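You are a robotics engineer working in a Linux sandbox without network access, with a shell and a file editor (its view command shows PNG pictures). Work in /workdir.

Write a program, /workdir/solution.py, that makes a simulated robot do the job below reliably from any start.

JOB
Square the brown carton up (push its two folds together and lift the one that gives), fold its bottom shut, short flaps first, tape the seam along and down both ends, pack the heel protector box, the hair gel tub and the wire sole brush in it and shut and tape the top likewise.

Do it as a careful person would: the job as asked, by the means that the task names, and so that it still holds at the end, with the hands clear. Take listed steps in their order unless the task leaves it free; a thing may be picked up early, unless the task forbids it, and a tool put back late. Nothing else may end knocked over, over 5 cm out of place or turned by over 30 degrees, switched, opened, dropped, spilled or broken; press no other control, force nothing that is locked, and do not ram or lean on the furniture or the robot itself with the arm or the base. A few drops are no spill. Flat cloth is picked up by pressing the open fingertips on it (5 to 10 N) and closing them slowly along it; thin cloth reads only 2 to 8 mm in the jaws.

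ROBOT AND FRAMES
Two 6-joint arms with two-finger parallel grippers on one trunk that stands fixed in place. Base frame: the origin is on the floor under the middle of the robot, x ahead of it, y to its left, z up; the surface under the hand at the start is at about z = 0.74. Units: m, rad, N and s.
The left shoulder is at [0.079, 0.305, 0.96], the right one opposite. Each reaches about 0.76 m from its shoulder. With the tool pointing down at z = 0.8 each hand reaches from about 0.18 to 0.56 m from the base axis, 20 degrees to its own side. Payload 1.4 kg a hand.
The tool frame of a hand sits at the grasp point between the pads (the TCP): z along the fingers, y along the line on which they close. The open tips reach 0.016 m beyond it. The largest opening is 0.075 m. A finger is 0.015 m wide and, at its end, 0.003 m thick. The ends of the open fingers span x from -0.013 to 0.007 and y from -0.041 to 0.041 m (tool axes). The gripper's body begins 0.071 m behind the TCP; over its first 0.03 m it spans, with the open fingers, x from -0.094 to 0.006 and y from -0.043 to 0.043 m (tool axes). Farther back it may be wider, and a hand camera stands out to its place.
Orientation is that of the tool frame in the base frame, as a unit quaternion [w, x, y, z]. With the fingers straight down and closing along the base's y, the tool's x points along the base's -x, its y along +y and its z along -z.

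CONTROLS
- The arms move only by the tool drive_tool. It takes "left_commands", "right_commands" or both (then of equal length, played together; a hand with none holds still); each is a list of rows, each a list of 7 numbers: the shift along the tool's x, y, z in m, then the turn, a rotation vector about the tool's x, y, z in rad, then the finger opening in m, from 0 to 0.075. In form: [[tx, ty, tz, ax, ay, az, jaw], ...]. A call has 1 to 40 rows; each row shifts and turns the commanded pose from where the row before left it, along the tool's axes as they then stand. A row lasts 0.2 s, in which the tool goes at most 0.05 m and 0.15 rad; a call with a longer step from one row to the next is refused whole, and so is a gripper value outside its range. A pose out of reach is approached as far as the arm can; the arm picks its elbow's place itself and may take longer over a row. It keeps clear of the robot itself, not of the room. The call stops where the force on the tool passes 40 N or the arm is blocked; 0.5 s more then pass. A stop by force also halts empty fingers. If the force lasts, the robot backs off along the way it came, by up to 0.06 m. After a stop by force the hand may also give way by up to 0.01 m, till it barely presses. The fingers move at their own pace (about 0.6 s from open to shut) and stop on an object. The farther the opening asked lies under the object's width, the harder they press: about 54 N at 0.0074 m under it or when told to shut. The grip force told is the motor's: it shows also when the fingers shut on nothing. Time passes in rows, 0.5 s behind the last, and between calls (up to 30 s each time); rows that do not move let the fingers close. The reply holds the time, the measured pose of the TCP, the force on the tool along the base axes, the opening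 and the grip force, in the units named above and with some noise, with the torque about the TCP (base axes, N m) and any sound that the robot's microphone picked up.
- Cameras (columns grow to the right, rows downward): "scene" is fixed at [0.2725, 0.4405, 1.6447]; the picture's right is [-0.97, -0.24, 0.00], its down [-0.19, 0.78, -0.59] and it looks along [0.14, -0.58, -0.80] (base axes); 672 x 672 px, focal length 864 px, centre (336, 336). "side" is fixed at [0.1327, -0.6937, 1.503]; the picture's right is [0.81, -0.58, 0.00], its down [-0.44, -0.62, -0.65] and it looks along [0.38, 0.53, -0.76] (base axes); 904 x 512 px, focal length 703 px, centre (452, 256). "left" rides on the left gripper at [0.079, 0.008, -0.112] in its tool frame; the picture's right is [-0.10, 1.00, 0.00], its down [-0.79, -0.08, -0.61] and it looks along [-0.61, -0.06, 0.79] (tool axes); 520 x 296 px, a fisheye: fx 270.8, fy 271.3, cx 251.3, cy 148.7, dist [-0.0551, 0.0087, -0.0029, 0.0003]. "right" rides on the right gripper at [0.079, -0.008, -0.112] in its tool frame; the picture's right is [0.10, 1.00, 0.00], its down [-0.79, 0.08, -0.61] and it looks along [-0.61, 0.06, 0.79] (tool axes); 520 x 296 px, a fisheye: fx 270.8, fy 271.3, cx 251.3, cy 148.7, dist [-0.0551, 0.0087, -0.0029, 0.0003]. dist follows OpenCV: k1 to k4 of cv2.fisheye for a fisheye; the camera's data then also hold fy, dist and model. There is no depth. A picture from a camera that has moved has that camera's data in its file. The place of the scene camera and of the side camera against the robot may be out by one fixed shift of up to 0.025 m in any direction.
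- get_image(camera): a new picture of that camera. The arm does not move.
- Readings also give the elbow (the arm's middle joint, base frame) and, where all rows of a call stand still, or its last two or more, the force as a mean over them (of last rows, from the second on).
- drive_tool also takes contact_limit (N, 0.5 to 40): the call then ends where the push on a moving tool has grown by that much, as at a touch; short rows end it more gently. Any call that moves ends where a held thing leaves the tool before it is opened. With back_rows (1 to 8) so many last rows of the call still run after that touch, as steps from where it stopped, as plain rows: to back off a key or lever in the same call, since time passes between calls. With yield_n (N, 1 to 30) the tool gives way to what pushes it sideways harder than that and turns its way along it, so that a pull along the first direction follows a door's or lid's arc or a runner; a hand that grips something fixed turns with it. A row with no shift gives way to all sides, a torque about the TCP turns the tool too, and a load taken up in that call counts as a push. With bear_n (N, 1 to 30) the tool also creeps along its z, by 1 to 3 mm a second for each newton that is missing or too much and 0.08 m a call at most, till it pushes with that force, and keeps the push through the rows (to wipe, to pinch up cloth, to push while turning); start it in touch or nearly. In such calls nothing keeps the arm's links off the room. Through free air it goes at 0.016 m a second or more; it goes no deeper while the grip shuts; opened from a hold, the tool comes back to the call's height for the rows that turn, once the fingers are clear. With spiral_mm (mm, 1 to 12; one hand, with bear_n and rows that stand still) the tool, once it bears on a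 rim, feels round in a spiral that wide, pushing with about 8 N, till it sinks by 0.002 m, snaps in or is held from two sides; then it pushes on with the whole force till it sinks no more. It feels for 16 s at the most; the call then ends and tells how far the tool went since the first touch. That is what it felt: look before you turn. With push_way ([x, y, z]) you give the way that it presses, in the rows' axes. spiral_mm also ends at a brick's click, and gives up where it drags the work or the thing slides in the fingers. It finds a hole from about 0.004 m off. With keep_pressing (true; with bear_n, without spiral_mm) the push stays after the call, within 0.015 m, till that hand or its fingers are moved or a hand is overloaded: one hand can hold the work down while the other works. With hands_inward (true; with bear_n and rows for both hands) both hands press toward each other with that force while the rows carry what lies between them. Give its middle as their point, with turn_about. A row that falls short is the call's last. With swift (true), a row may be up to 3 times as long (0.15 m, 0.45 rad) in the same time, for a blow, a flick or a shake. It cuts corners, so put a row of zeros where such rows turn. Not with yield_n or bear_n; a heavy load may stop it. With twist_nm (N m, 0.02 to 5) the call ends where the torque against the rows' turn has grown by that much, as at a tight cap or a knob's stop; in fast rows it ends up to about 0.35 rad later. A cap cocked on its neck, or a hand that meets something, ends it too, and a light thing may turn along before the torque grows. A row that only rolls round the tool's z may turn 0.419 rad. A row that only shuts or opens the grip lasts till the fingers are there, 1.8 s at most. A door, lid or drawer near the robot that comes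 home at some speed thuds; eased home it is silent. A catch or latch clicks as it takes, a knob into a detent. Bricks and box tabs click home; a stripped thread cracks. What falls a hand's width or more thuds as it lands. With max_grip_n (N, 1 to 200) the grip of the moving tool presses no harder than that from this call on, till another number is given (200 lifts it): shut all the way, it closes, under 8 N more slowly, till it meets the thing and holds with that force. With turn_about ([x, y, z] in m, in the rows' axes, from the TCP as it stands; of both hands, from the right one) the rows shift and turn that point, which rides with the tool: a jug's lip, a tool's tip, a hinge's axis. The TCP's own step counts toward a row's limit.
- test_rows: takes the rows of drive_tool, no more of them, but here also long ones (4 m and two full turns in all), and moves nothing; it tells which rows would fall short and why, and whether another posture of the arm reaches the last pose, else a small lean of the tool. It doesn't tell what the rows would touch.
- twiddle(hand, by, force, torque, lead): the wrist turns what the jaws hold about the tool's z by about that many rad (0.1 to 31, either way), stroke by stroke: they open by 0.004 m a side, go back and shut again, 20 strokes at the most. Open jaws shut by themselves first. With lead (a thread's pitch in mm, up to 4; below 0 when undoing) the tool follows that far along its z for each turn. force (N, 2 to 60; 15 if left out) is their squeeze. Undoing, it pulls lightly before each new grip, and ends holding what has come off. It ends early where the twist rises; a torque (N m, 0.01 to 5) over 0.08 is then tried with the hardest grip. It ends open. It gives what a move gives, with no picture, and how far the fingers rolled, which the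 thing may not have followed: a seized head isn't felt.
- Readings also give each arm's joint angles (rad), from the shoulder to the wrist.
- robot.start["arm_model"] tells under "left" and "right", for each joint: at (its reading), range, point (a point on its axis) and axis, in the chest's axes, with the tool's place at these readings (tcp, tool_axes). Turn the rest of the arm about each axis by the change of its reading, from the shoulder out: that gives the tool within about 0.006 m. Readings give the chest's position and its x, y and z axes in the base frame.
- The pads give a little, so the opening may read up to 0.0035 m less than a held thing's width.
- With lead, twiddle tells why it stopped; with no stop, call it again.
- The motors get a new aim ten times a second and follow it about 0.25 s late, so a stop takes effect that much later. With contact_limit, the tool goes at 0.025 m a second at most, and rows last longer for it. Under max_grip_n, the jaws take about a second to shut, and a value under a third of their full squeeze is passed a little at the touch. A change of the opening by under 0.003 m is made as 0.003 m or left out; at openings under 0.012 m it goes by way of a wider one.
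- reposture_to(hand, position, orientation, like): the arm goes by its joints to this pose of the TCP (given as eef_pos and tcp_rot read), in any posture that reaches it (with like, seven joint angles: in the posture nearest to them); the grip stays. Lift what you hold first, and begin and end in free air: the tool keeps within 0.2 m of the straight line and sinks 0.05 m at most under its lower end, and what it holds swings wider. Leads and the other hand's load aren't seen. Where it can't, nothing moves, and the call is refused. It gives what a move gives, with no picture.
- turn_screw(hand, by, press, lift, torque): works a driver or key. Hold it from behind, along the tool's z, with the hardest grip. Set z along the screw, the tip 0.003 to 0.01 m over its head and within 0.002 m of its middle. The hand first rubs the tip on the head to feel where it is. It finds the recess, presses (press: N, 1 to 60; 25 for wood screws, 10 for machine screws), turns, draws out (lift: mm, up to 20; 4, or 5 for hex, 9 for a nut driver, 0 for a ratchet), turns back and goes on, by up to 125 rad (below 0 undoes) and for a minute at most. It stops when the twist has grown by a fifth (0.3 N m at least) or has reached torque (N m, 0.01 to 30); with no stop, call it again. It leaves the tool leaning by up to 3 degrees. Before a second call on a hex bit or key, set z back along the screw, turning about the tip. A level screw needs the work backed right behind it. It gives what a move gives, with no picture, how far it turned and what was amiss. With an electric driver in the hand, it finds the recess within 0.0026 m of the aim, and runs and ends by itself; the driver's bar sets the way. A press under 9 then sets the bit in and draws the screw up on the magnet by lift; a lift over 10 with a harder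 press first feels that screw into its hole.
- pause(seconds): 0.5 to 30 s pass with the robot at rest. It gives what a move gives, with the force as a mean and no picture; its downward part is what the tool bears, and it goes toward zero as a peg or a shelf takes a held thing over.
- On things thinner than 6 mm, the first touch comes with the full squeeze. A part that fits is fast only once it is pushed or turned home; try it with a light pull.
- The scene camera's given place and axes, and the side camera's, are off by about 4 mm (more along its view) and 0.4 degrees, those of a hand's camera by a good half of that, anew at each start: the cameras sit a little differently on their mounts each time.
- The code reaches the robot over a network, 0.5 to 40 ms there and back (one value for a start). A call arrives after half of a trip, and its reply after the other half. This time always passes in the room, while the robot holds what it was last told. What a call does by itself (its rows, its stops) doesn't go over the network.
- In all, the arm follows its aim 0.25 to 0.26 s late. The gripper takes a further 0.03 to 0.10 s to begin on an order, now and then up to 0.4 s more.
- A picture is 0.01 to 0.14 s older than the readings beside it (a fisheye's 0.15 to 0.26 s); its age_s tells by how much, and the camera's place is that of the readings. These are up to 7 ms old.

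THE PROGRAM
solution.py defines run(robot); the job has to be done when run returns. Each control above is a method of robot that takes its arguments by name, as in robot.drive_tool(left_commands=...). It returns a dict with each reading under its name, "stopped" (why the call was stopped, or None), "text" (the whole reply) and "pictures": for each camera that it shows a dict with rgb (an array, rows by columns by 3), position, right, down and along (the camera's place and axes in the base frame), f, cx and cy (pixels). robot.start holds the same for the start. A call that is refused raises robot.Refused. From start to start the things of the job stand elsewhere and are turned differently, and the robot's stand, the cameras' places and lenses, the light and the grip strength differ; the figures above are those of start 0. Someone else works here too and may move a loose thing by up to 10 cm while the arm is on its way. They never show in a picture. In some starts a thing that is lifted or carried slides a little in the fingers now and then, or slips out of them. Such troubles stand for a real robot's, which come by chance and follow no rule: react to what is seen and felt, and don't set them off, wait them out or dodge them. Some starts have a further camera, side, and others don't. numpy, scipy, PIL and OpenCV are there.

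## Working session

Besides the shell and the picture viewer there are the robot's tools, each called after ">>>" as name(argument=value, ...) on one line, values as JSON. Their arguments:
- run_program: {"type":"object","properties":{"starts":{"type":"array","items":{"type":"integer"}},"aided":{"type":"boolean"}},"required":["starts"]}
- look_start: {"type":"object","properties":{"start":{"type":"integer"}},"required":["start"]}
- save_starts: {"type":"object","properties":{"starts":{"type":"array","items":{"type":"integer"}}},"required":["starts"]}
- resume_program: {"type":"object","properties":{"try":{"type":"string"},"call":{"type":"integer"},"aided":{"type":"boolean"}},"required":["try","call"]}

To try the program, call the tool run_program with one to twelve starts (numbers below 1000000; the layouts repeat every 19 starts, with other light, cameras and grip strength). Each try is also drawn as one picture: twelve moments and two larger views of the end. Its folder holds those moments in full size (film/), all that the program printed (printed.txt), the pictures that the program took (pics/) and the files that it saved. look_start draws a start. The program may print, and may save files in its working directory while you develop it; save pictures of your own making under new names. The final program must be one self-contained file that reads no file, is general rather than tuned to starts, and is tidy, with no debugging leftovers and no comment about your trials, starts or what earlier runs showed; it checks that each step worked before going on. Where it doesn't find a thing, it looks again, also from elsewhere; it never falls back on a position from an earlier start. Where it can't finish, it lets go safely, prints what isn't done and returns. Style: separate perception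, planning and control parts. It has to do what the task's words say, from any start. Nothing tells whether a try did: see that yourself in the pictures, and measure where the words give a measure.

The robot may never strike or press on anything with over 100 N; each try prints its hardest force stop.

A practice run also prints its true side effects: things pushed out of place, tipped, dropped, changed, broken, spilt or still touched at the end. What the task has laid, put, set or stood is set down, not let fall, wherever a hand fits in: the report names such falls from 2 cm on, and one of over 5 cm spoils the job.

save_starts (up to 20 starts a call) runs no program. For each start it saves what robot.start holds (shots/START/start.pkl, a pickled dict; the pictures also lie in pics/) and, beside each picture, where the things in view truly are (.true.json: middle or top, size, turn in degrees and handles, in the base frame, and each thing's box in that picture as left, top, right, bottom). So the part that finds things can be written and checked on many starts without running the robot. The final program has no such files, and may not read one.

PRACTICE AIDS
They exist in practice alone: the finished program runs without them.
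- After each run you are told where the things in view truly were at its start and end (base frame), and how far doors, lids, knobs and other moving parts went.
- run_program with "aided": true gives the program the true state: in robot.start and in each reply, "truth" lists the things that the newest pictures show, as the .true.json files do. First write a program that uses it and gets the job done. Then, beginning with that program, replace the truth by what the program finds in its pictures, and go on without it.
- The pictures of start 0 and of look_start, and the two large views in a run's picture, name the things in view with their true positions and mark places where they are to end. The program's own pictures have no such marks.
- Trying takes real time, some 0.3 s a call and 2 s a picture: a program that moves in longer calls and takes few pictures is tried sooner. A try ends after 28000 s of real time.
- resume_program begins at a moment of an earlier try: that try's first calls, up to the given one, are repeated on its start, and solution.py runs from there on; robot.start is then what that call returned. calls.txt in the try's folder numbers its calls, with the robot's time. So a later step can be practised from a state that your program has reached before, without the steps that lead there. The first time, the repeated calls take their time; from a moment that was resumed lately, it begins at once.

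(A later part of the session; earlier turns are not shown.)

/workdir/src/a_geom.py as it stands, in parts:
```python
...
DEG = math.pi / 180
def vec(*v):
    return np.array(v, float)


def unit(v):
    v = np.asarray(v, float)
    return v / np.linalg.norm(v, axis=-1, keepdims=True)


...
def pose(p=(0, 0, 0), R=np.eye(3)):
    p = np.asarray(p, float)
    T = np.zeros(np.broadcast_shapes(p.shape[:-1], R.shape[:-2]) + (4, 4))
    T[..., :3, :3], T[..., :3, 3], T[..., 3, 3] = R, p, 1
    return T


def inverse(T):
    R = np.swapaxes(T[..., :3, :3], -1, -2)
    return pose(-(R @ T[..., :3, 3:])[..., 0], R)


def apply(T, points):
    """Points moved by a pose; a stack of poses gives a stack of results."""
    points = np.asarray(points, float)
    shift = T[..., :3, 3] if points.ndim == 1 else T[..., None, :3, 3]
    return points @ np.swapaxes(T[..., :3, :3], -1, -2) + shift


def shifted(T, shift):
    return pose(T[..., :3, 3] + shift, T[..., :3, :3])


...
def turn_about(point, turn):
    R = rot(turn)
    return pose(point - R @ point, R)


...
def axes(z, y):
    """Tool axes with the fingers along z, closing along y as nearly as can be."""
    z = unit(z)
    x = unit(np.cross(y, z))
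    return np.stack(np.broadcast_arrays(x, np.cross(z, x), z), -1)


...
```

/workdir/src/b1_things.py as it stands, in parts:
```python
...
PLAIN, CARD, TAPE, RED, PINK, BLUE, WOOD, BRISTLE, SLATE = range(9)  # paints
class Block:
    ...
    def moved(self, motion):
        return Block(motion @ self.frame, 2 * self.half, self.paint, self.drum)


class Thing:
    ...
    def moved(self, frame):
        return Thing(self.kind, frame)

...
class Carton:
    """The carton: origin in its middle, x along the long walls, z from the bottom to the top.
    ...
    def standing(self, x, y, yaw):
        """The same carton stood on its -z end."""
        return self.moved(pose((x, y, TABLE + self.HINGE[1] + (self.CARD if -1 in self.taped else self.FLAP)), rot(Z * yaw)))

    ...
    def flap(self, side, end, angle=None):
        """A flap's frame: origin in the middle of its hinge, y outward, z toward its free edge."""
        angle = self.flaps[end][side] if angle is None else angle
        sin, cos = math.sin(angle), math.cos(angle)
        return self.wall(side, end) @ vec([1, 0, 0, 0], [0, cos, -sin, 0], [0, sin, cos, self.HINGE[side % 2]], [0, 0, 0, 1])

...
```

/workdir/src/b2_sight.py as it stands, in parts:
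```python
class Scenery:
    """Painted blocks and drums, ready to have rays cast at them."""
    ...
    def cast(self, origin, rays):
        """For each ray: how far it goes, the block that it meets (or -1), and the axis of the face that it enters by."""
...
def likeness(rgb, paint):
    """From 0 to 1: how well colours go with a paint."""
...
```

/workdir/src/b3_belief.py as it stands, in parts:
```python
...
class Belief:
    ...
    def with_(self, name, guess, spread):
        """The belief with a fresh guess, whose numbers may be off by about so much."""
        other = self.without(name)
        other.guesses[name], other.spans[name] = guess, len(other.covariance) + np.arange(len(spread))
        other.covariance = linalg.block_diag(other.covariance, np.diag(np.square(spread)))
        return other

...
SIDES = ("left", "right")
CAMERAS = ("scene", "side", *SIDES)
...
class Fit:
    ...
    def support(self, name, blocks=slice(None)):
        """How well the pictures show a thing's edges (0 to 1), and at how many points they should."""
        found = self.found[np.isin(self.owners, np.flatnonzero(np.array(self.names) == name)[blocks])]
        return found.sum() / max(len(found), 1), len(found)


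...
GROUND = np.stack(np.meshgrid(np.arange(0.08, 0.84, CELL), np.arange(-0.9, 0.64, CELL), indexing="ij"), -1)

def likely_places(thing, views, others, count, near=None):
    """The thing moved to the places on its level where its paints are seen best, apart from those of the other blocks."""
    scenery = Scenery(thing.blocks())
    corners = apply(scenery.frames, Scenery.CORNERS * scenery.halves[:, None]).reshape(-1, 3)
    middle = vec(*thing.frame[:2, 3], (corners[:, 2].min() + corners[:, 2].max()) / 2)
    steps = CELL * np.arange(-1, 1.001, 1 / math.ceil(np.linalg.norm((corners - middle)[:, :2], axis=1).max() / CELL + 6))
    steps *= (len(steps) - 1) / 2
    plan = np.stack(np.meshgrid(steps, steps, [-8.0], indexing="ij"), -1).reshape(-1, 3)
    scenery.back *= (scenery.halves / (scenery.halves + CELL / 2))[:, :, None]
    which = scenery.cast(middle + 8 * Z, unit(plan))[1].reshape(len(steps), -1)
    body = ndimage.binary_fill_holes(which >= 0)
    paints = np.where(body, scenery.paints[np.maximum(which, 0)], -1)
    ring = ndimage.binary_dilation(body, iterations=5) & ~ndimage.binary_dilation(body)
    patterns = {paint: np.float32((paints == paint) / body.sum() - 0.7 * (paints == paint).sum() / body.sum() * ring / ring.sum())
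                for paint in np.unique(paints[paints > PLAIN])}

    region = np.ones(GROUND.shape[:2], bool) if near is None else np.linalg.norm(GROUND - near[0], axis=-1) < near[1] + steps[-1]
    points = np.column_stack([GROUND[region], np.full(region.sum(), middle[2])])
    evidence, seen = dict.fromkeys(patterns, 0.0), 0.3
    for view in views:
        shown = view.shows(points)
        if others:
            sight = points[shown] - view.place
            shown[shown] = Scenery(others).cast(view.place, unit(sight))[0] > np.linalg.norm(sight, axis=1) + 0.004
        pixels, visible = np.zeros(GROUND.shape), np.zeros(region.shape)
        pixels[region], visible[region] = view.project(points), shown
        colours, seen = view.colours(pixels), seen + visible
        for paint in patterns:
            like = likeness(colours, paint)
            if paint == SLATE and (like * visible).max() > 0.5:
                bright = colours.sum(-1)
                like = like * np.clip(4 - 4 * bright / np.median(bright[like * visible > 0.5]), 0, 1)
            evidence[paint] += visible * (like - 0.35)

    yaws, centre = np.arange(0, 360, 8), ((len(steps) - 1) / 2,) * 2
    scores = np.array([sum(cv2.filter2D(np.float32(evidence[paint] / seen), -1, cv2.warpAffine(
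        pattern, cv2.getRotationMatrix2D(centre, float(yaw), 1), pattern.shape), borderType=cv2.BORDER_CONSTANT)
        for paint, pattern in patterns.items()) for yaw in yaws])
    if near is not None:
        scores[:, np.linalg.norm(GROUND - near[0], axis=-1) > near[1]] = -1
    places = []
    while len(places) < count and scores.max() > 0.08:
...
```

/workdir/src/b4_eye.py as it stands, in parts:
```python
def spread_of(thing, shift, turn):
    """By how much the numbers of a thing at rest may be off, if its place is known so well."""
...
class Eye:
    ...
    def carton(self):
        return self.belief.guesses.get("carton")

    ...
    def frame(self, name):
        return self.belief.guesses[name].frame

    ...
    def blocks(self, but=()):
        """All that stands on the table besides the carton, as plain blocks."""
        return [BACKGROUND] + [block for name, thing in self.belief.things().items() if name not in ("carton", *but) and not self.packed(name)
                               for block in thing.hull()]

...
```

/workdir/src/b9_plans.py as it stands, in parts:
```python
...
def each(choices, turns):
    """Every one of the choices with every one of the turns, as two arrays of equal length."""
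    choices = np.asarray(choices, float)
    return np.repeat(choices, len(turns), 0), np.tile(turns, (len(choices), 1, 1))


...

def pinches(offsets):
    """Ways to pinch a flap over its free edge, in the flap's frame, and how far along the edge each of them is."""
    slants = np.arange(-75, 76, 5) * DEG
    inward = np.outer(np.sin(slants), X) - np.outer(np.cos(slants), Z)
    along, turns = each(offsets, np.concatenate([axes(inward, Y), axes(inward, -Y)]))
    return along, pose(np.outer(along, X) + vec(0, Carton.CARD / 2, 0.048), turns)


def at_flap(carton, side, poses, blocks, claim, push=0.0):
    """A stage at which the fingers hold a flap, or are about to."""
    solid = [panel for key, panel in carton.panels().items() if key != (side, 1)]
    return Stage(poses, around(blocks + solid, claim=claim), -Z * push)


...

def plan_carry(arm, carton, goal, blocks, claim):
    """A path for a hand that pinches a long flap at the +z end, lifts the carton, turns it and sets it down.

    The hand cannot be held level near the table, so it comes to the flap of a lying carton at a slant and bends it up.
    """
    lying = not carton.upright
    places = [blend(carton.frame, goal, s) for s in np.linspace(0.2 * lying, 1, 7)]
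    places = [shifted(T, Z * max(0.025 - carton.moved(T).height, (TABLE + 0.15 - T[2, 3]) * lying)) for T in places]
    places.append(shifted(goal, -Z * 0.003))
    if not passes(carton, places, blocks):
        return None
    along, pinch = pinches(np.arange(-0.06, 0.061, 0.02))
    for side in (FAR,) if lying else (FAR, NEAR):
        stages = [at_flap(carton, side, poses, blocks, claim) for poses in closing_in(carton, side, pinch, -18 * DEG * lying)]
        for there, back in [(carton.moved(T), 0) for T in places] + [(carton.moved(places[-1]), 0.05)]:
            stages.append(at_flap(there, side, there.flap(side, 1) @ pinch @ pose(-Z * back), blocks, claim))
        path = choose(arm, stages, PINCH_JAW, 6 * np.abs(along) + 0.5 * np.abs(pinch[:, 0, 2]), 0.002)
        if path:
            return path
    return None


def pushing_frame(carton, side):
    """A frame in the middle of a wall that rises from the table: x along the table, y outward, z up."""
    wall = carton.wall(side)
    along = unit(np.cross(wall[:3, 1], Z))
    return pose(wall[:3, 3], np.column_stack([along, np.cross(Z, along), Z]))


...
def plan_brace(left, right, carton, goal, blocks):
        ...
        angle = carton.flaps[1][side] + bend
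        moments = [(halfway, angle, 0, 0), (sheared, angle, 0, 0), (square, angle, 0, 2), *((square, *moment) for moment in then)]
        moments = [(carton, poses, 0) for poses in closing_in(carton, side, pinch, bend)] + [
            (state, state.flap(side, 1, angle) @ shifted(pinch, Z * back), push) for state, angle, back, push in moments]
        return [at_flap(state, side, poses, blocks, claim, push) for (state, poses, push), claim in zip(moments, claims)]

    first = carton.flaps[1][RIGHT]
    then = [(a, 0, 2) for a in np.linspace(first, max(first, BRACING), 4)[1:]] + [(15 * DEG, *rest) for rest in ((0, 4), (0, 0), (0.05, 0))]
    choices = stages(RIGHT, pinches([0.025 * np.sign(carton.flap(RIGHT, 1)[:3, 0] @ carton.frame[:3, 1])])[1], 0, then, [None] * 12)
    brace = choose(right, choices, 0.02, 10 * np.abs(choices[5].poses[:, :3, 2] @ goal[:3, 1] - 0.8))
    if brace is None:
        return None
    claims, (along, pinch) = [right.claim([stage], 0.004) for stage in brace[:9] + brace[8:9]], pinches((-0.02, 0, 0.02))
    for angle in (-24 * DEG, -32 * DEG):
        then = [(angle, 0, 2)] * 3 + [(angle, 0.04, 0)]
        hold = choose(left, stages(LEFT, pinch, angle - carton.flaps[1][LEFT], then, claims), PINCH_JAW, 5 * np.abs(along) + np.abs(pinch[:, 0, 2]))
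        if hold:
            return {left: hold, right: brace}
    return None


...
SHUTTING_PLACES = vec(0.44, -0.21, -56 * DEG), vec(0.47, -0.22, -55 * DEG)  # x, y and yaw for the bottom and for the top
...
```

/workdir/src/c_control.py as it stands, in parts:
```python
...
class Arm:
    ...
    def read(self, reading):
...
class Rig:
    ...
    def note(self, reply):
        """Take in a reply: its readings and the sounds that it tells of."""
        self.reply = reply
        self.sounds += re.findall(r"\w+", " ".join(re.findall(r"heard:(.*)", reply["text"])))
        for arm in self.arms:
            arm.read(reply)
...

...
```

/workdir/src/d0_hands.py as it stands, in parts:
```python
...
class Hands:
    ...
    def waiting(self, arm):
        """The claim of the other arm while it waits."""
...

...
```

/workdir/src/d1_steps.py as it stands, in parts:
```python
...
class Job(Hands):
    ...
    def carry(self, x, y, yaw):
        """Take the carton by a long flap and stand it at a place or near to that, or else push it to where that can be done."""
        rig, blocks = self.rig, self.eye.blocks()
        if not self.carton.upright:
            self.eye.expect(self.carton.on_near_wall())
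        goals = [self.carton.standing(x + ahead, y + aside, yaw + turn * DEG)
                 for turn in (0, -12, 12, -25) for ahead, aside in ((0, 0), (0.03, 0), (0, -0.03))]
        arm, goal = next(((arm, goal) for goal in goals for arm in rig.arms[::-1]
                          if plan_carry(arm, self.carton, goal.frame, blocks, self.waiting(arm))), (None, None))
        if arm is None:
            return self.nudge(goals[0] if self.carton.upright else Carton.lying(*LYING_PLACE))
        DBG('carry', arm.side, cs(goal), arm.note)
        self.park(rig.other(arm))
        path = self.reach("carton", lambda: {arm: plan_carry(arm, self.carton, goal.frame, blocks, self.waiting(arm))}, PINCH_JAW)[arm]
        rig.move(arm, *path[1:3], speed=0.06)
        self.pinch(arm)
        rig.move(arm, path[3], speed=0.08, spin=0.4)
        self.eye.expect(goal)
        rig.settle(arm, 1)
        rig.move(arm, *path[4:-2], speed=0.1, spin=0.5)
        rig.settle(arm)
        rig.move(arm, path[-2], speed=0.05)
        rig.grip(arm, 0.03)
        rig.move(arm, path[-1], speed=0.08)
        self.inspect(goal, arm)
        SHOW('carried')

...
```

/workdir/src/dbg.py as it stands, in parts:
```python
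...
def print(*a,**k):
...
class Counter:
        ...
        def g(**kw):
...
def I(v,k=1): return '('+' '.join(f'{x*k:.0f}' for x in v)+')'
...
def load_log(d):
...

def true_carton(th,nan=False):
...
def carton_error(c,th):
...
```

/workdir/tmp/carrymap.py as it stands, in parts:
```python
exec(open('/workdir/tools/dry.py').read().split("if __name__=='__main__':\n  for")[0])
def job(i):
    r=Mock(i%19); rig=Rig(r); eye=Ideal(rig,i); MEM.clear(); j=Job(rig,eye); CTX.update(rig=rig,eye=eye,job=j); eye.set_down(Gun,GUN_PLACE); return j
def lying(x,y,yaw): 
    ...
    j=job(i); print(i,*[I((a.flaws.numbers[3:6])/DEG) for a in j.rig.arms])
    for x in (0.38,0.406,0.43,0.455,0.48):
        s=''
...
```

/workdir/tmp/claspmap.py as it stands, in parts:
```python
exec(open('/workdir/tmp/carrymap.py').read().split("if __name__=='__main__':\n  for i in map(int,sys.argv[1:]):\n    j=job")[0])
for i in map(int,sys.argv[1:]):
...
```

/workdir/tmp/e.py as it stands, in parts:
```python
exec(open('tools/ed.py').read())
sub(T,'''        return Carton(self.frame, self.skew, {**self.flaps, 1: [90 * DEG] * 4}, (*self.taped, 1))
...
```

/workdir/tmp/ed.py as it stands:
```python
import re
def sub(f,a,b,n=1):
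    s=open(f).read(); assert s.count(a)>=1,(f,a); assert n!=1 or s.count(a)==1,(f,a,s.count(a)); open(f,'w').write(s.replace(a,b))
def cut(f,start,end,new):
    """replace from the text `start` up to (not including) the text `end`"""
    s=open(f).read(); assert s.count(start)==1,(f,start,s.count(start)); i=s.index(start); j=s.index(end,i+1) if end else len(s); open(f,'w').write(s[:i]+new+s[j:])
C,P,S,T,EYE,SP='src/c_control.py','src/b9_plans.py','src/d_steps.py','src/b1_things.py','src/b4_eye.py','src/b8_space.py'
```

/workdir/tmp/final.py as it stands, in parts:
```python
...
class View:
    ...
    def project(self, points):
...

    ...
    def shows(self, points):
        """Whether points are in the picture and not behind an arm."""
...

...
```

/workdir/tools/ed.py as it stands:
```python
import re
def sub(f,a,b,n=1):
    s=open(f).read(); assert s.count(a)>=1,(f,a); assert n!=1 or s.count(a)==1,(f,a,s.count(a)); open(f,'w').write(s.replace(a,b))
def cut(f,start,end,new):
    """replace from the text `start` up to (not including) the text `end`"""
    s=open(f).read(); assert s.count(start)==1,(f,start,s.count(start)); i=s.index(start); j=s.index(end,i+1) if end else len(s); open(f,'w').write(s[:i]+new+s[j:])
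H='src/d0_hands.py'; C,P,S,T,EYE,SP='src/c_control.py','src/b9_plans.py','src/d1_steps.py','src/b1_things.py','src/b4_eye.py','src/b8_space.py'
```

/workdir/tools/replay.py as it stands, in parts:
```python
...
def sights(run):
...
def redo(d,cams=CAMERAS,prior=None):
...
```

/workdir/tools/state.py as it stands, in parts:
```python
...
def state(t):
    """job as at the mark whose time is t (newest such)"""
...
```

View /workdir/tmp/a.png

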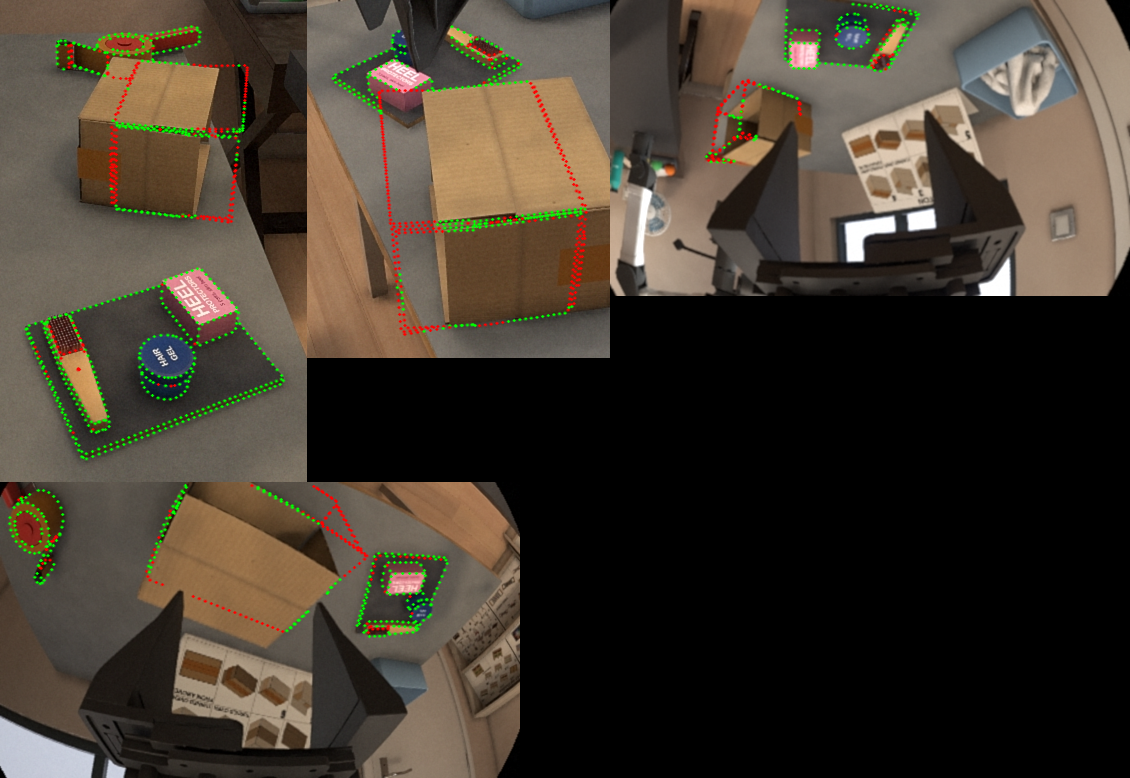

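```bash
cd /workdir && sed -n 1,110p src/b8_space.py; cat > tmp/palm.py <<'E'
exec(open('/workdir/tools/state.py').read())
import sys
for run in sys.argv[1:]:
  L=load_log('runs/'+run)
  for a,b in zip(L,L[1:]):
    for s in SIDES:
        if abs(a[s]['w']-0.05)<0.002 and b[s]['w']<0.008 and true_carton(a['truth']) and not true_carton(a['truth']).flat:
            c=true_carton(a['truth']); T=a[s]['pose']
            k=min(((side,e) for side in range(4) for e in (1,-1)),key=lambda k:np.linalg.norm(apply(c.flap(*k),(0,0,0.048))-T[:3,3]))
            F=inverse(c.flap(*k))@T
            print(run,a['t'],s[0],'up' if c.upright else 'ly',k,'tcp',I(F[:3,3],1000),'palm',I(apply(F,(0.006,0,-0.071)),1000),I(apply(F,(-0.094,0,-0.071)),1000),b[s]['w'])
E
python3 tmp/palm.py 103_start32 100_start24 100_start27 100_start28 100_start29 097_start21 097_start23 097_start20 | grep -v " l up"
```

```text
# =============================================================================
# Planning: the room that the arms need
# =============================================================================

class Body:
    """The links and the hand of one arm as balls: rows of x, y, z and radius."""

    UPRIGHT = vec(0, 0, math.pi / 2, 0, math.pi / 2, 0)
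    # Link, and the ball's place ahead of and above the shoulder in the upright posture.
    LINKS = [(0, -0.02, -0.055, 0.06), (0, 0, 0, 0.05), (1, 0, 0.09, 0.04), (1, 0, 0.18, 0.04), (1, 0, 0.264, 0.052), (2, 0.05, 0.315, 0.048),
             (2, 0.11, 0.324, 0.036), (2, 0.155, 0.324, 0.036), (2, 0.2, 0.324, 0.036), (2, 0.245, 0.324, 0.046),
             (3, 0.315, 0.372, 0.038), (4, 0.319, 0.324, 0.038)]
    PALM = ([(-0.044, 0, -0.128, 0.033), (0.08, 0, -0.114, 0.018), (0.045, 0, -0.12, 0.008), (0.015, 0, -0.125, 0.008)]
            + [(x, y, -0.084, 0.019) for x in (-0.077, -0.044, -0.011) for y in (-0.026, 0, 0.026)]
            + [(-0.088, y, -0.076, 0.009) for y in (-0.037, -0.012, 0.012, 0.037)])
    FINGER = np.array([(-0.003, 0.002, 0.011, 0.005), (-0.0035, 0.0025, 0.0055, 0.006), (-0.004, 0.003, 0.0, 0.007),
                       (-0.006, 0.004, -0.0075, 0.008), (-0.008, 0.005, -0.015, 0.009), (-0.0085, 0.006, -0.024, 0.01),
                       (-0.009, 0.007, -0.033, 0.011), (-0.026, 0.007, -0.036, 0.011), (-0.0105, 0.008, -0.045, 0.012),
                       (-0.012, 0.009, -0.056, 0.013), (-0.04, 0.009, -0.056, 0.013), (-0.068, 0.009, -0.06, 0.013)])
    FIXED = 2  # so many of the first balls stay where they are
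    ENDS = 14  # so many of the last balls are the slim ends of the two fingers
    # The robot keeps its links and its hand so much farther from the other arm.
    GUARD = vec(*[0.008] * 10, 0.026, 0.01), np.full(len(PALM) + 2 * len(FINGER), -0.005)

    def __init__(self, kin):
        self.kin = self.nominal = kin
        back = [inverse(T) for T in kin.frames(self.UPRIGHT)]
        shoulder = apply(inverse(back[0]), kin.points[1])
        self.owner = [link[0] for link in self.LINKS]
        self.centres = np.array([(*apply(back[i], shoulder + vec(x, 0, z)), 1) for i, x, z, _ in self.LINKS])
        self.radii = [link[3] for link in self.LINKS]

    def hand(self, jaw):
        fingers = np.stack([(self.FINGER + vec(0, jaw / 2, 0, 0)) * vec(1, s, 1, 1) for s in (1, -1)], 1)
        return np.vstack([self.PALM, fingers[::-1].reshape(-1, 4)])

    def balls(self, q, held, kin=None):
        """The arm's balls in a posture, followed by those that ride on the tool."""
        frames = (kin or self.kin).frames(q)
        links = (frames[..., self.owner, :, :] @ self.centres[:, :, None])[..., 0]
        links[..., 3] = self.radii
        return np.concatenate([links, placed(frames[..., -1, :, :] @ self.kin.home, held)], -2)

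    def reckoned(self, q, held):
        """The balls that the robot itself keeps off the other arm in a posture told; it knows of no flaws and no cargo."""
        links, hand = self.GUARD
        balls = self.balls(q, held, self.nominal)
        balls[..., 3] += np.concatenate([links, np.full(len(held) - len(hand), -1), hand])
        return balls


def placed(T, balls):
    balls = np.asarray(balls, float).reshape(-1, 4)
    centres = apply(T, balls[:, :3])
    return np.concatenate([centres, np.broadcast_to(balls[:, 3:], centres.shape[:-1] + (1,))], -1)


def apart(a, b):
    """The least distance between two sets of balls."""
    p, q = a[..., :3], b[..., :3]
    squares = (p * p).sum(-1)[..., None] + (q * q).sum(-1)[..., None, :] - 2 * p @ np.swapaxes(q, -1, -2)
    return (np.sqrt(np.maximum(squares, 0)) - a[..., :, None, 3] - b[..., None, :, 3]).min((-1, -2))


class Obstacles:
    """Blocks to keep clear of, blocks that the fingertips may touch, and perhaps the other arm's claim."""

    ARM_GAP = 0.006

    def __init__(self, blocks, claim=None, touched=()):
        self.count = len(blocks)
        blocks = [*blocks, *touched]
        back = inverse(np.array([b.frame for b in blocks]))
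        self.turns, self.shifts = back[:, :3, :3].reshape(-1, 3).T, back[:, :3, 3].ravel()
        self.halves = np.array([b.half for b in blocks]).ravel()
        self.claim = claim

    def distances(self, balls):
        """Rows for the balls, columns for the blocks."""
        d = np.abs(balls[..., :3] @ self.turns + self.shifts) - self.halves
        x, y, z = d[..., 0::3], d[..., 1::3], d[..., 2::3]
        outside = np.sqrt(np.maximum(x, 0) ** 2 + np.maximum(y, 0) ** 2 + np.maximum(z, 0) ** 2)
        d = outside + np.minimum(np.maximum(np.maximum(x, y), z), 0) - balls[..., 3:]
        d[..., -Body.ENDS:, self.count:] = np.inf
        return d

    def room(self, body, held, q, give=0.0):
        """How far an arm stays from all this in a posture, in which its joints give way by so much."""
        balls = body.balls(q, held)
        room = self.distances(balls[..., Body.FIXED:, :]).min((-1, -2))
        if self.claim is None:
            return room
        return np.minimum(room, np.minimum(apart(balls, self.claim[0]), apart(body.reckoned(q + give, held), self.claim[1])) - self.ARM_GAP)


def background(balls):
    """The back of the table, where other things may stand, brought as near as some balls leave room for."""
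    low = balls[balls[..., 2] - balls[..., 3] < TABLE + BACKGROUND.half[2] + 0.03]
    front = max([0.57, *(low[:, 0] + low[:, 3])]) + 0.03
    return Block(pose((front + BACKGROUND.half[0], 0, TABLE)), 2 * BACKGROUND.half)


def find_route(body, held, obstacles, start, goal, wanted=0.03):
    """Postures that lead from one posture to another with room to spare, or None."""
    kin = body.kin
    low, high = np.minimum(kin.limits[:, 0] + 0.1, np.minimum(start, goal)), np.maximum(kin.limits[:, 1] - 0.1, np.maximum(start, goal))
    low[2] = min(0.5, start[2], goal[2])
    weights = vec(0.45, 0.45, 0.35, 0.2, 0.17, 0.08)
103_start32 835.5 r ly (1, 1) tcp (62 18 71) palm (21 36 127) (-56 12 68) 0.0
100_start24 128.2 r ly (3, -1) tcp (23 17 46) palm (4 38 112) (-90 27 79) 0.0026
100_start24 443.6 r ly (1, 1) tcp (58 17 67) palm (21 35 125) (-60 14 70) 0.003
100_start27 155.9 r ly (3, -1) tcp (41 19 60) palm (7 39 119) (-76 18 67) 0.0029
100_start27 480.1 r ly (1, 1) tcp (60 16 61) palm (26 36 121) (-57 15 70) 0.0029
100_start28 125.5 r ly (3, -1) tcp (48 21 58) palm (13 42 116) (-69 19 65) 0.0029
100_start28 516.1 r ly (1, 1) tcp (61 15 65) palm (25 34 123) (-56 13 68) 0.0029
100_start29 133.7 r ly (3, -1) tcp (3 18 45) palm (-9 40 112) (-106 32 88) 0.0026
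100_start29 480.9 r ly (1, 1) tcp (4 18 47) palm (-8 40 113) (-105 31 90) 0.0026
097_start21 133.2 r ly (3, -1) tcp (-1 20 45) palm (-13 43 111) (-110 33 87) 0.0026
097_start21 513.9 r ly (1, 1) tcp (-40 19 45) palm (-46 41 113) (-144 35 97) 0.0026
097_start23 188.2 r ly (3, -1) tcp (37 23 68) palm (-2 41 124) (-81 17 67) 0.0
097_start23 272.1 r ly (3, -1) tcp (53 16 64) palm (18 35 122) (-64 16 68) 0.0027
097_start23 608.8 r ly (1, 1) tcp (47 15 64) palm (11 33 123) (-71 13 69) 0.003
097_start20 125.8 r ly (3, -1) tcp (40 19 60) palm (5 39 119) (-77 17 66) 0.0027
097_start20 454.1 r ly (1, 1) tcp (55 17 66) palm (18 35 124) (-62 14 68) 0.0032
```

```bash
cd /workdir && sed -i "s/if abs(a\[s\]\['w'\]-0.05)<0.002 and/if a[s]['w']>0.025 and/" tmp/palm.py && python3 tmp/palm.py 100_start24 100_start27 100_start29 097_start21 | grep " up (\(0\|2\)"; python3 - <<'E'
exec(open('tools/ed.py').read())
cut(P,"def pinches(offsets):","def at_flap",'''def pinches(offsets, span):
    """Ways to pinch a flap over its free edge that leave room for the palm, in the flap's frame, and how far along the edge each is."""
    slants = np.arange(-75, 76, 5) * DEG
    inward = np.outer(np.sin(slants), X) - np.outer(np.cos(slants), Z)
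    along, turns = each(offsets, np.concatenate([axes(inward, Y), axes(inward, -Y)]))
    poses = pose(np.outer(along, X) + vec(0, Carton.CARD / 2, 0.048), turns)
    palm = apply(poses, np.linspace((-0.094, 0, -0.071), (0.006, 0, -0.071), 11))
    clear = ((palm[..., 2] > Carton.FLAP + 0.008) | (np.abs(palm[..., 0]) > span / 2 + 0.005)).all(1)
    return along[clear], poses[clear]


''')
sub(P,"pinches(np.arange(-0.06, 0.061, 0.02))","pinches(np.arange(-0.08, 0.081, 0.02), Carton.LENGTH)")
sub(P,"@ carton.frame[:3, 1])])[1], 0, then","@ carton.frame[:3, 1])], Carton.WIDTH)[1], 0, then")
sub(P,"pinches((-0.02, 0, 0.02))","pinches((-0.02, 0, 0.02), Carton.WIDTH)")
E
sed -i 's/for x in (0.38,0.406,0.43,0.455,0.48)/for x in (0.41,0.43,0.45,0.47,0.49)/' tmp/carrymap.py
(timeout 550 python3 tmp/carrymap.py 13 32 > tmp/f1.txt 2>&1 & timeout 550 python3 tmp/carrymap.py 51 70 > tmp/f2.txt 2>&1; wait); cat tmp/f1.txt tmp/f2.txt
```

```text
100_start24 156.7 l up (2, -1) tcp (-1 17 41) palm (-7 45 106) (93 46 105) 0.0026
100_start24 156.7 r up (0, -1) tcp (-22 2 47) palm (35 3 89) (-30 2 165) 0.0026
100_start24 348.1 l up (2, -1) tcp (232 139 -359) palm (232 194 -404) (233 251 -322) 0.0
100_start24 622.1 l up (2, 1) tcp (1 18 38) palm (-5 43 104) (95 43 104) 0.0026
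100_start24 622.1 r up (0, 1) tcp (-21 1 46) palm (37 1 87) (-27 4 164) 0.0026
100_start24 821.0 l up (2, 1) tcp (192 179 -413) palm (191 231 -461) (194 293 -382) 0.0
100_start24 954.1 l up (2, 1) tcp (195 180 -393) palm (194 232 -442) (197 294 -363) 0.0
100_start27 185.0 l up (2, -1) tcp (-0 18 40) palm (-6 46 105) (94 46 105) 0.0026
100_start27 185.0 r up (0, -1) tcp (-23 2 48) palm (35 3 89) (-30 3 165) 0.0026
100_start27 378.3 l up (2, -1) tcp (225 141 -367) palm (223 197 -412) (226 253 -329) 0.0
100_start27 718.4 l up (2, 1) tcp (0 18 40) palm (-5 44 106) (95 44 106) 0.0026
100_start27 718.4 r up (0, 1) tcp (-26 2 47) palm (32 2 89) (-33 3 165) 0.0026
100_start27 771.9 l up (2, 1) tcp (-64 46 17) palm (-64 51 -54) (-63 150 -39) 0.0026
100_start27 908.0 l up (2, 1) tcp (187 208 -397) palm (184 263 -441) (188 319 -359) 0.0
100_start29 163.2 l up (2, -1) tcp (-4 14 40) palm (-9 42 106) (91 42 105) 0.0026
100_start29 163.2 r up (0, -1) tcp (-21 8 48) palm (37 9 89) (-28 9 165) 0.0026
100_start29 283.7 l up (2, -1) tcp (-48 41 17) palm (-43 49 -54) (3 135 -33) 0.0026
100_start29 381.9 l up (2, -1) tcp (228 135 -368) palm (227 190 -413) (229 247 -331) 0.0
100_start29 692.8 l up (2, 1) tcp (-3 15 40) palm (-9 41 106) (91 41 105) 0.0026
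100_start29 692.8 r up (0, 1) tcp (-21 4 47) palm (37 5 88) (-27 7 165) 0.0026
100_start29 895.3 l up (2, 1) tcp (182 189 -405) palm (180 242 -452) (183 302 -372) 0.0
097_start21 161.7 l up (2, -1) tcp (-0 15 39) palm (-6 44 104) (94 44 104) 0.0025
097_start21 161.7 r up (0, -1) tcp (-22 5 45) palm (36 5 87) (-28 7 163) 0.0025
097_start21 214.0 l up (2, -1) tcp (-67 43 17) palm (-71 57 -52) (-71 153 -24) 0.0025
097_start21 256.5 l up (2, -1) tcp (-41 37 19) palm (-37 49 -51) (20 127 -27) 0.0026
097_start21 417.2 l up (2, -1) tcp (235 141 -361) palm (234 196 -406) (235 252 -323) 0.0
13 (0 0 0) (0 0 0)
0.41  r0.07 r0.09 l0.21 l0.11 |   -     -     -     -   |   -     -     -     -   |
0.43  r0.07 r0.07 r0.07 r0.10 | r0.07 r0.07 r0.07 r0.07 |   -     -     -   r2.07 |
0.45  r0.07 r0.07 r0.07 r0.07 | r0.07 r0.07 r0.07 r0.07 | r0.09 r0.07 r0.07 r0.07 |
0.47  r0.07 r0.07 r0.07 r0.07 | r0.07 r0.07 r0.07 r0.07 | r0.09 r0.07 r0.07 r0.07 |
0.49  r0.07 r0.07 r0.07 r0.07 | r0.07 r0.07 r0.07 r0.07 | r0.10 r0.07 r0.07 r0.07 |
32 (2 -1 -5) (0 -1 -1)
0.41  r0.11 r0.12 l0.19 l0.11 |   -     -     -     -   |   -     -     -     -   |
0.43  r0.11 r0.11 r0.11 r0.09 | r0.11 r0.11 r0.11 r0.11 |   -     -     -   r0.06 |
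0.45  r0.11 r0.11 r0.11 r0.11 | r0.09 r0.11 r0.11 r0.11 | r0.12 r0.06 r0.11 r0.11 |
0.47  r0.11 r0.11 r0.11 r0.11 | r0.11 r0.11 r0.11 r0.11 | r0.08 r0.09 r0.11 r0.11 |
0.49  r0.11 r0.11 r0.11 r0.11 | r0.11 r0.11 r0.11 r0.11 | r0.09 r0.07 r0.11 r0.11 |
51 (4 -1 -3) (-5 -1 -3)
0.41  l0.29 l0.23 l0.16 l0.08 | r2.09   -     -     -   |   -     -     -     -   |
0.43  l0.35 l0.29 l0.22 l0.14 | l0.44 l0.34 l0.19 l0.10 |   -     -     -     -   |
0.45  l0.42 l0.32 l0.23 l0.15 | l0.40 l0.40 l0.30 l0.22 | l0.49 l0.47 l0.35 l0.26 |
0.47  l0.45 l0.35 l0.26 l0.19 | l0.43 l0.40 l0.30 l0.21 | l0.49 l0.48 l0.40 l0.35 |
0.49  l0.48 l0.39 l0.30 l0.23 | l0.49 l0.41 l0.31 l0.23 | r0.11 r0.09 r0.05 l0.32 |
70 (-1 3 -4) (2 -2 4)
0.41  r0.08 l0.32 l0.21 l0.10 |   -     -     -     -   |   -     -     -     -   |
0.43  r0.08 r0.14 r0.11 r0.11 | r0.14 r0.14 r0.08 r0.08 |   -     -     -   r0.06 |
0.45  r0.15 r0.15 r0.15 r0.15 | r0.08 r0.08 r0.08 r0.08 | r0.10 r0.11 r0.14 r0.14 |
0.47  r0.15 r0.15 r0.15 r0.15 | r0.15 r0.15 r0.15 r0.15 | r0.11 r0.07 r0.08 r0.08 |
0.49  r0.15 r0.15 r0.15 r0.15 | r0.15 r0.15 r0.15 r0.15 | r0.06 r0.06 r0.15 r0.15 |
```

```bash
cd /workdir && cat > tmp/carry2.py <<'E'
exec(open('/workdir/tmp/carrymap.py').read().split("if __name__=='__main__':\n  for i in map(int,sys.argv[1:]):\n    j=job")[0])
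src=open('/workdir/src/b9_plans.py').read(); src=src[src.index('def plan_carry'):src.index('def pushing_frame')]
for seed in map(int,sys.argv[1:]):
  jb=job(seed); print(seed,*[I((a.flaws.numbers[3:6])/DEG) for a in jb.rig.arms])
  for bend in (18,28,38):
    exec(src.replace('-18 * DEG',f'-{bend} * DEG'))
    for x in (0.39,0.41,0.43,0.45):
        s=''
        for yaw in (-107,-97,-87):
            for y in (-0.26,-0.22,-0.18):
                c=lying(x,y,yaw); g=c.standing(*SHUTTING_PLACES[1]); s+=' '
                for arm in jb.rig.arms: s+=(f"{arm.note[0]*100:02.0f}" if plan_carry(arm,c,g.frame,jb.eye.blocks(),jb.waiting(arm)) else '--')+'/'*(arm is jb.left)
            s+=' |'
        print(bend,x,s,flush=True)
E
(timeout 550 python3 tmp/carry2.py 13 > tmp/f1.txt 2>&1 & timeout 550 python3 tmp/carry2.py 51 > tmp/f2.txt 2>&1; wait); cat tmp/f1.txt tmp/f2.txt
```

```text
13 (0 0 0) (0 0 0)
18 0.39  15/-- --/-- --/-- | --/-- --/-- --/-- | --/-- --/-- --/-- |
18 0.41  28/09 22/-- 11/-- | --/-- --/-- --/-- | --/-- --/-- --/-- |
18 0.43  31/07 26/07 17/10 | 34/07 24/07 14/07 | --/-- --/-- --/-- |
18 0.45  38/07 29/07 21/07 | 35/07 35/07 25/07 | 44/07 40/07 30/07 |
28 0.39  44/07 37/07 31/07 | 45/13 37/13 32/13 | --/-- --/-- --/-- |
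28 0.41  44/07 44/07 42/07 | 46/07 46/07 38/07 | 46/07 46/07 45/07 |
28 0.43  44/07 44/07 44/07 | 44/07 44/07 44/07 | 46/07 46/07 46/07 |
28 0.45  44/07 44/07 44/07 | 44/07 44/07 44/07 | 44/07 44/07 44/07 |
38 0.39  44/07 44/07 44/07 | 44/07 44/07 44/07 | 46/07 46/07 46/07 |
38 0.41  44/07 44/07 44/07 | 44/07 44/07 44/07 | 44/07 44/07 44/07 |
38 0.43  44/07 44/07 44/07 | 44/07 44/07 44/07 | 44/07 44/07 44/07 |
38 0.45  44/07 44/07 44/07 | 44/07 44/07 44/07 | 44/07 44/07 44/07 |
51 (4 -1 -3) (-5 -1 -3)
18 0.39  09/-- --/-- --/-- | --/-- --/-- --/-- | --/-- --/-- --/-- |
18 0.41  23/-- 17/-- 08/-- | --/-- --/-- --/-- | --/-- --/-- --/-- |
18 0.43  29/-- 23/-- 14/-- | 34/-- 20/-- 10/-- | --/-- --/-- --/-- |
18 0.45  32/-- 24/-- 15/-- | 40/-- 31/-- 22/-- | 47/-- 36/-- 26/-- |
28 0.39  39/-- 32/-- 33/-- | 41/-- 33/-- 31/-- | --/-- --/-- --/-- |
28 0.41  49/-- 44/-- 38/-- | 51/-- 42/-- 34/-- | 51/-- 50/-- 41/-- |
28 0.43  49/-- 47/-- 41/-- | 49/-- 49/-- 41/-- | 51/-- 51/-- 42/-- |
28 0.45  49/-- 49/-- 44/-- | 49/-- 49/-- 43/-- | 49/-- 49/-- 49/-- |
38 0.39  49/-- 49/-- 45/-- | 49/-- 49/-- 49/-- | 51/-- 51/-- 51/-- |
38 0.41  49/-- 49/-- 46/-- | 49/-- 49/-- 49/-- | 49/-- 49/-- 49/-- |
38 0.43  49/-- 49/-- 48/-- | 49/-- 49/-- 49/-- | 49/05 49/-- 49/-- |
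38 0.45  49/-- 49/-- 49/-- | 49/-- 49/-- 49/-- | 49/05 49/-- 49/-- |
```

```bash
cd /workdir && python3 - <<'E'
exec(open('tools/ed.py').read())
sub(P,"-18 * DEG * lying","-27 * DEG * lying")
sub(S,"for goal in goals for arm in rig.arms[::-1]","for goal in goals for arm in rig.arms")
B='src/b3_belief.py'
sub(B,'''    """The thing moved to the places on its level where its paints are seen best, apart from those of the other blocks."""
''','''    """The thing moved to the places on its level where its paints are seen best, apart from those of the other blocks.

    Where it is tall, a cell of the ground counts for it only if the paint is seen both high and low over that cell.
    """
''')
sub(B,'''    evidence, seen = dict.fromkeys(patterns, 0.0), 0.3
    for view in views:
        shown = view.shows(points)
        if others:
            sight = points[shown] - view.place
            shown[shown] = Scenery(others).cast(view.place, unit(sight))[0] > np.linalg.norm(sight, axis=1) + 0.004
        pixels, visible = np.zeros(GROUND.shape), np.zeros(region.shape)
        pixels[region], visible[region] = view.project(points), shown
        colours, seen = view.colours(pixels), seen + visible
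        for paint in patterns:
            like = likeness(colours, paint)
            if paint == SLATE and (like * visible).max() > 0.5:
                bright = colours.sum(-1)
                like = like * np.clip(4 - 4 * bright / np.median(bright[like * visible > 0.5]), 0, 1)
            evidence[paint] += visible * (like - 0.35)
''','''    tall = np.ptp(corners[:, 2]) / 2
    evidence, seen = dict.fromkeys(patterns, 0.0), 0.3
    for view in views:
        levels = [painted_cells(view, region, points + Z * h, patterns, others) for h in ((0.008 - tall, tall - 0.008) if tall > 0.035 else (0,))]
        visible = np.prod([shown for shown, _ in levels], 0)
        seen = seen + visible
        for paint in patterns:
            evidence[paint] += visible * (np.min([likes[paint] for _, likes in levels], 0) - 0.35)
''')
sub(B,'''def likely_places(''','''def painted_cells(view, region, points, paints, others):
    """For points over a region of the ground's cells: whether the view shows them past the other blocks, and how like each paint."""
    shown = view.shows(points)
    if others:
        sight = points[shown] - view.place
        shown[shown] = Scenery(others).cast(view.place, unit(sight))[0] > np.linalg.norm(sight, axis=1) + 0.004
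    pixels, visible = np.zeros(GROUND.shape), np.zeros(region.shape)
    pixels[region], visible[region] = view.project(points), shown
    colours = view.colours(pixels)
    likes = {paint: likeness(colours, paint) for paint in paints}
    if SLATE in likes and (likes[SLATE] * visible).max() > 0.5:
        bright = colours.sum(-1)
        likes[SLATE] *= np.clip(4 - 4 * bright / np.median(bright[likes[SLATE] * visible > 0.5]), 0, 1)
    return visible, likes


def likely_places(''')
E
cat > tools/refind.py <<'E'
"""is a displaced carton found again? refind.py RUN... [-side]"""
exec(open('/workdir/tools/replay.py').read().split("if __name__")[0])
rng=np.random.default_rng(0)
for run in [a for a in sys.argv[1:] if a[0]!='-']:
    L=[d for d in sights(run) if 'carton' in d['prior'].guesses and not d['prior'].guesses['carton'].flat and d['step'][0]=='view' and 'carton' in d['sought']]
    s=run+' '; t0=time.time()
    for d in L[::max(1,len(L)//10)]:
        cams=[c for c in CAMERAS if '-'+c not in sys.argv]
        c=redo(d,cams).carton; a=rng.uniform(0,7); far=rng.uniform(0.03,0.09)
        e=c.moved(shifted(turn_about(c.frame[:3,3],Z*rng.uniform(-.5,.5))@c.frame,(far*math.cos(a),far*math.sin(a),0)))
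        d['last_seen']=e; eye=redo(d,cams,d['prior'].with_('carton',e,spread_of(e,0.015,0.12))); T,err=carton_error(eye.carton,d['truth'])
        if T is None: continue
        same=(eye.carton.frame[:3,2]@c.frame[:3,2])>0.9 or not c.taped and c.flaps[1].max()<0.3
        s+=f"{d['t']:.0f}{'u' if c.upright else 'l'}:"+('ok ' if np.abs(err[:3]).max()<7 and err[3]<4 and np.abs(err[5:]).max()<15 and same else f"BAD{I(err)}{same}{eye.fit.support('carton')[0]:.2f} ")
    print(s,round(time.time()-t0),'s',flush=True)
E
python3 tools/replay.py 103_start32 848 -v | cut -c1-400
(timeout 500 python3 tools/refind.py 100_start24 100_start27 -side > tmp/f1.txt 2>&1 & timeout 500 python3 tools/refind.py 100_start28 100_start29 -side > tmp/f2.txt 2>&1; wait); cat tmp/f1.txt tmp/f2.txt
```

```text
    flap 3 -1 [  0.1 101. ] > 62 [ 0.17 15.  ] 14
    flap 1 -6 [  0.21 218.  ] > 0 [  0.26 185.  ] 19
    flap 2 5 [ 0.23 92.  ] > 77 [ 0.26 66.  ] -2
    flap 0 7 [ 0.29 85.  ] > 7 [ 0.31 87.  ] -5
    seek carton [(802, [0.65, 1086.0]), (623, [0.46, 1198.0]), (398, [0.28, 1099.0]), (365, [0.26, 1117.0]), (802, [0.65, 1084.0]), (624, [0.46, 1200.0]), (395, [0.28, 1089.0]), (368, [0.26, 1115.0])] 374
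848 view  box(-1 0 0)0[0.63 157] tub(0 -1 0)0[0.60 117] brush(0 0 0)0[0.56 227] board(0 0 0)0[0.63 330] C(-1 0 1)0 sk0 (0 -1 1 2)[0.65 1086] 4.6s
100_start24 118l:ok 145u:ok 200u:ok 244u:BAD(79 12 3 33 -3 -6 -5 -4 -16)True0.17 266u:ok 399u:ok 434l:ok 463u:ok 500u:ok 542u:ok 609u:ok 673u:ok 714u:ok 737u:ok 876u:ok 1003u:ok  240 s
100_start27 147l:ok 175u:ok 232u:ok 273u:ok 295u:BAD(-33 6 1 20 12 -6 -0 -1 -9)True0.20 432u:ok 471l:ok 499u:ok 564u:ok 638u:ok 706u:ok 764u:ok 805u:ok 827u:ok 962u:ok  236 s
100_start28 116l:ok 144u:ok 202u:ok 244u:ok 268u:ok 289u:BAD(-0 -1 -1 0 1 -0 -1 31 -1)True0.58 314u:ok 450u:ok 475u:ok 507l:ok 535u:ok 601u:ok 643u:ok 705u:BAD(-1 -2 1 0 -0 -0 1 -0 -28)True0.52 767u:ok 808u:ok 830u:ok 971u:ok  207 s
100_start29 123l:ok 151u:ok 211u:ok 253u:ok 276u:ok 300u:ok 433u:ok 471l:ok 501u:ok 567u:ok 608u:ok 680u:ok 743u:ok 789u:ok 811u:ok 953u:ok  247 s
```

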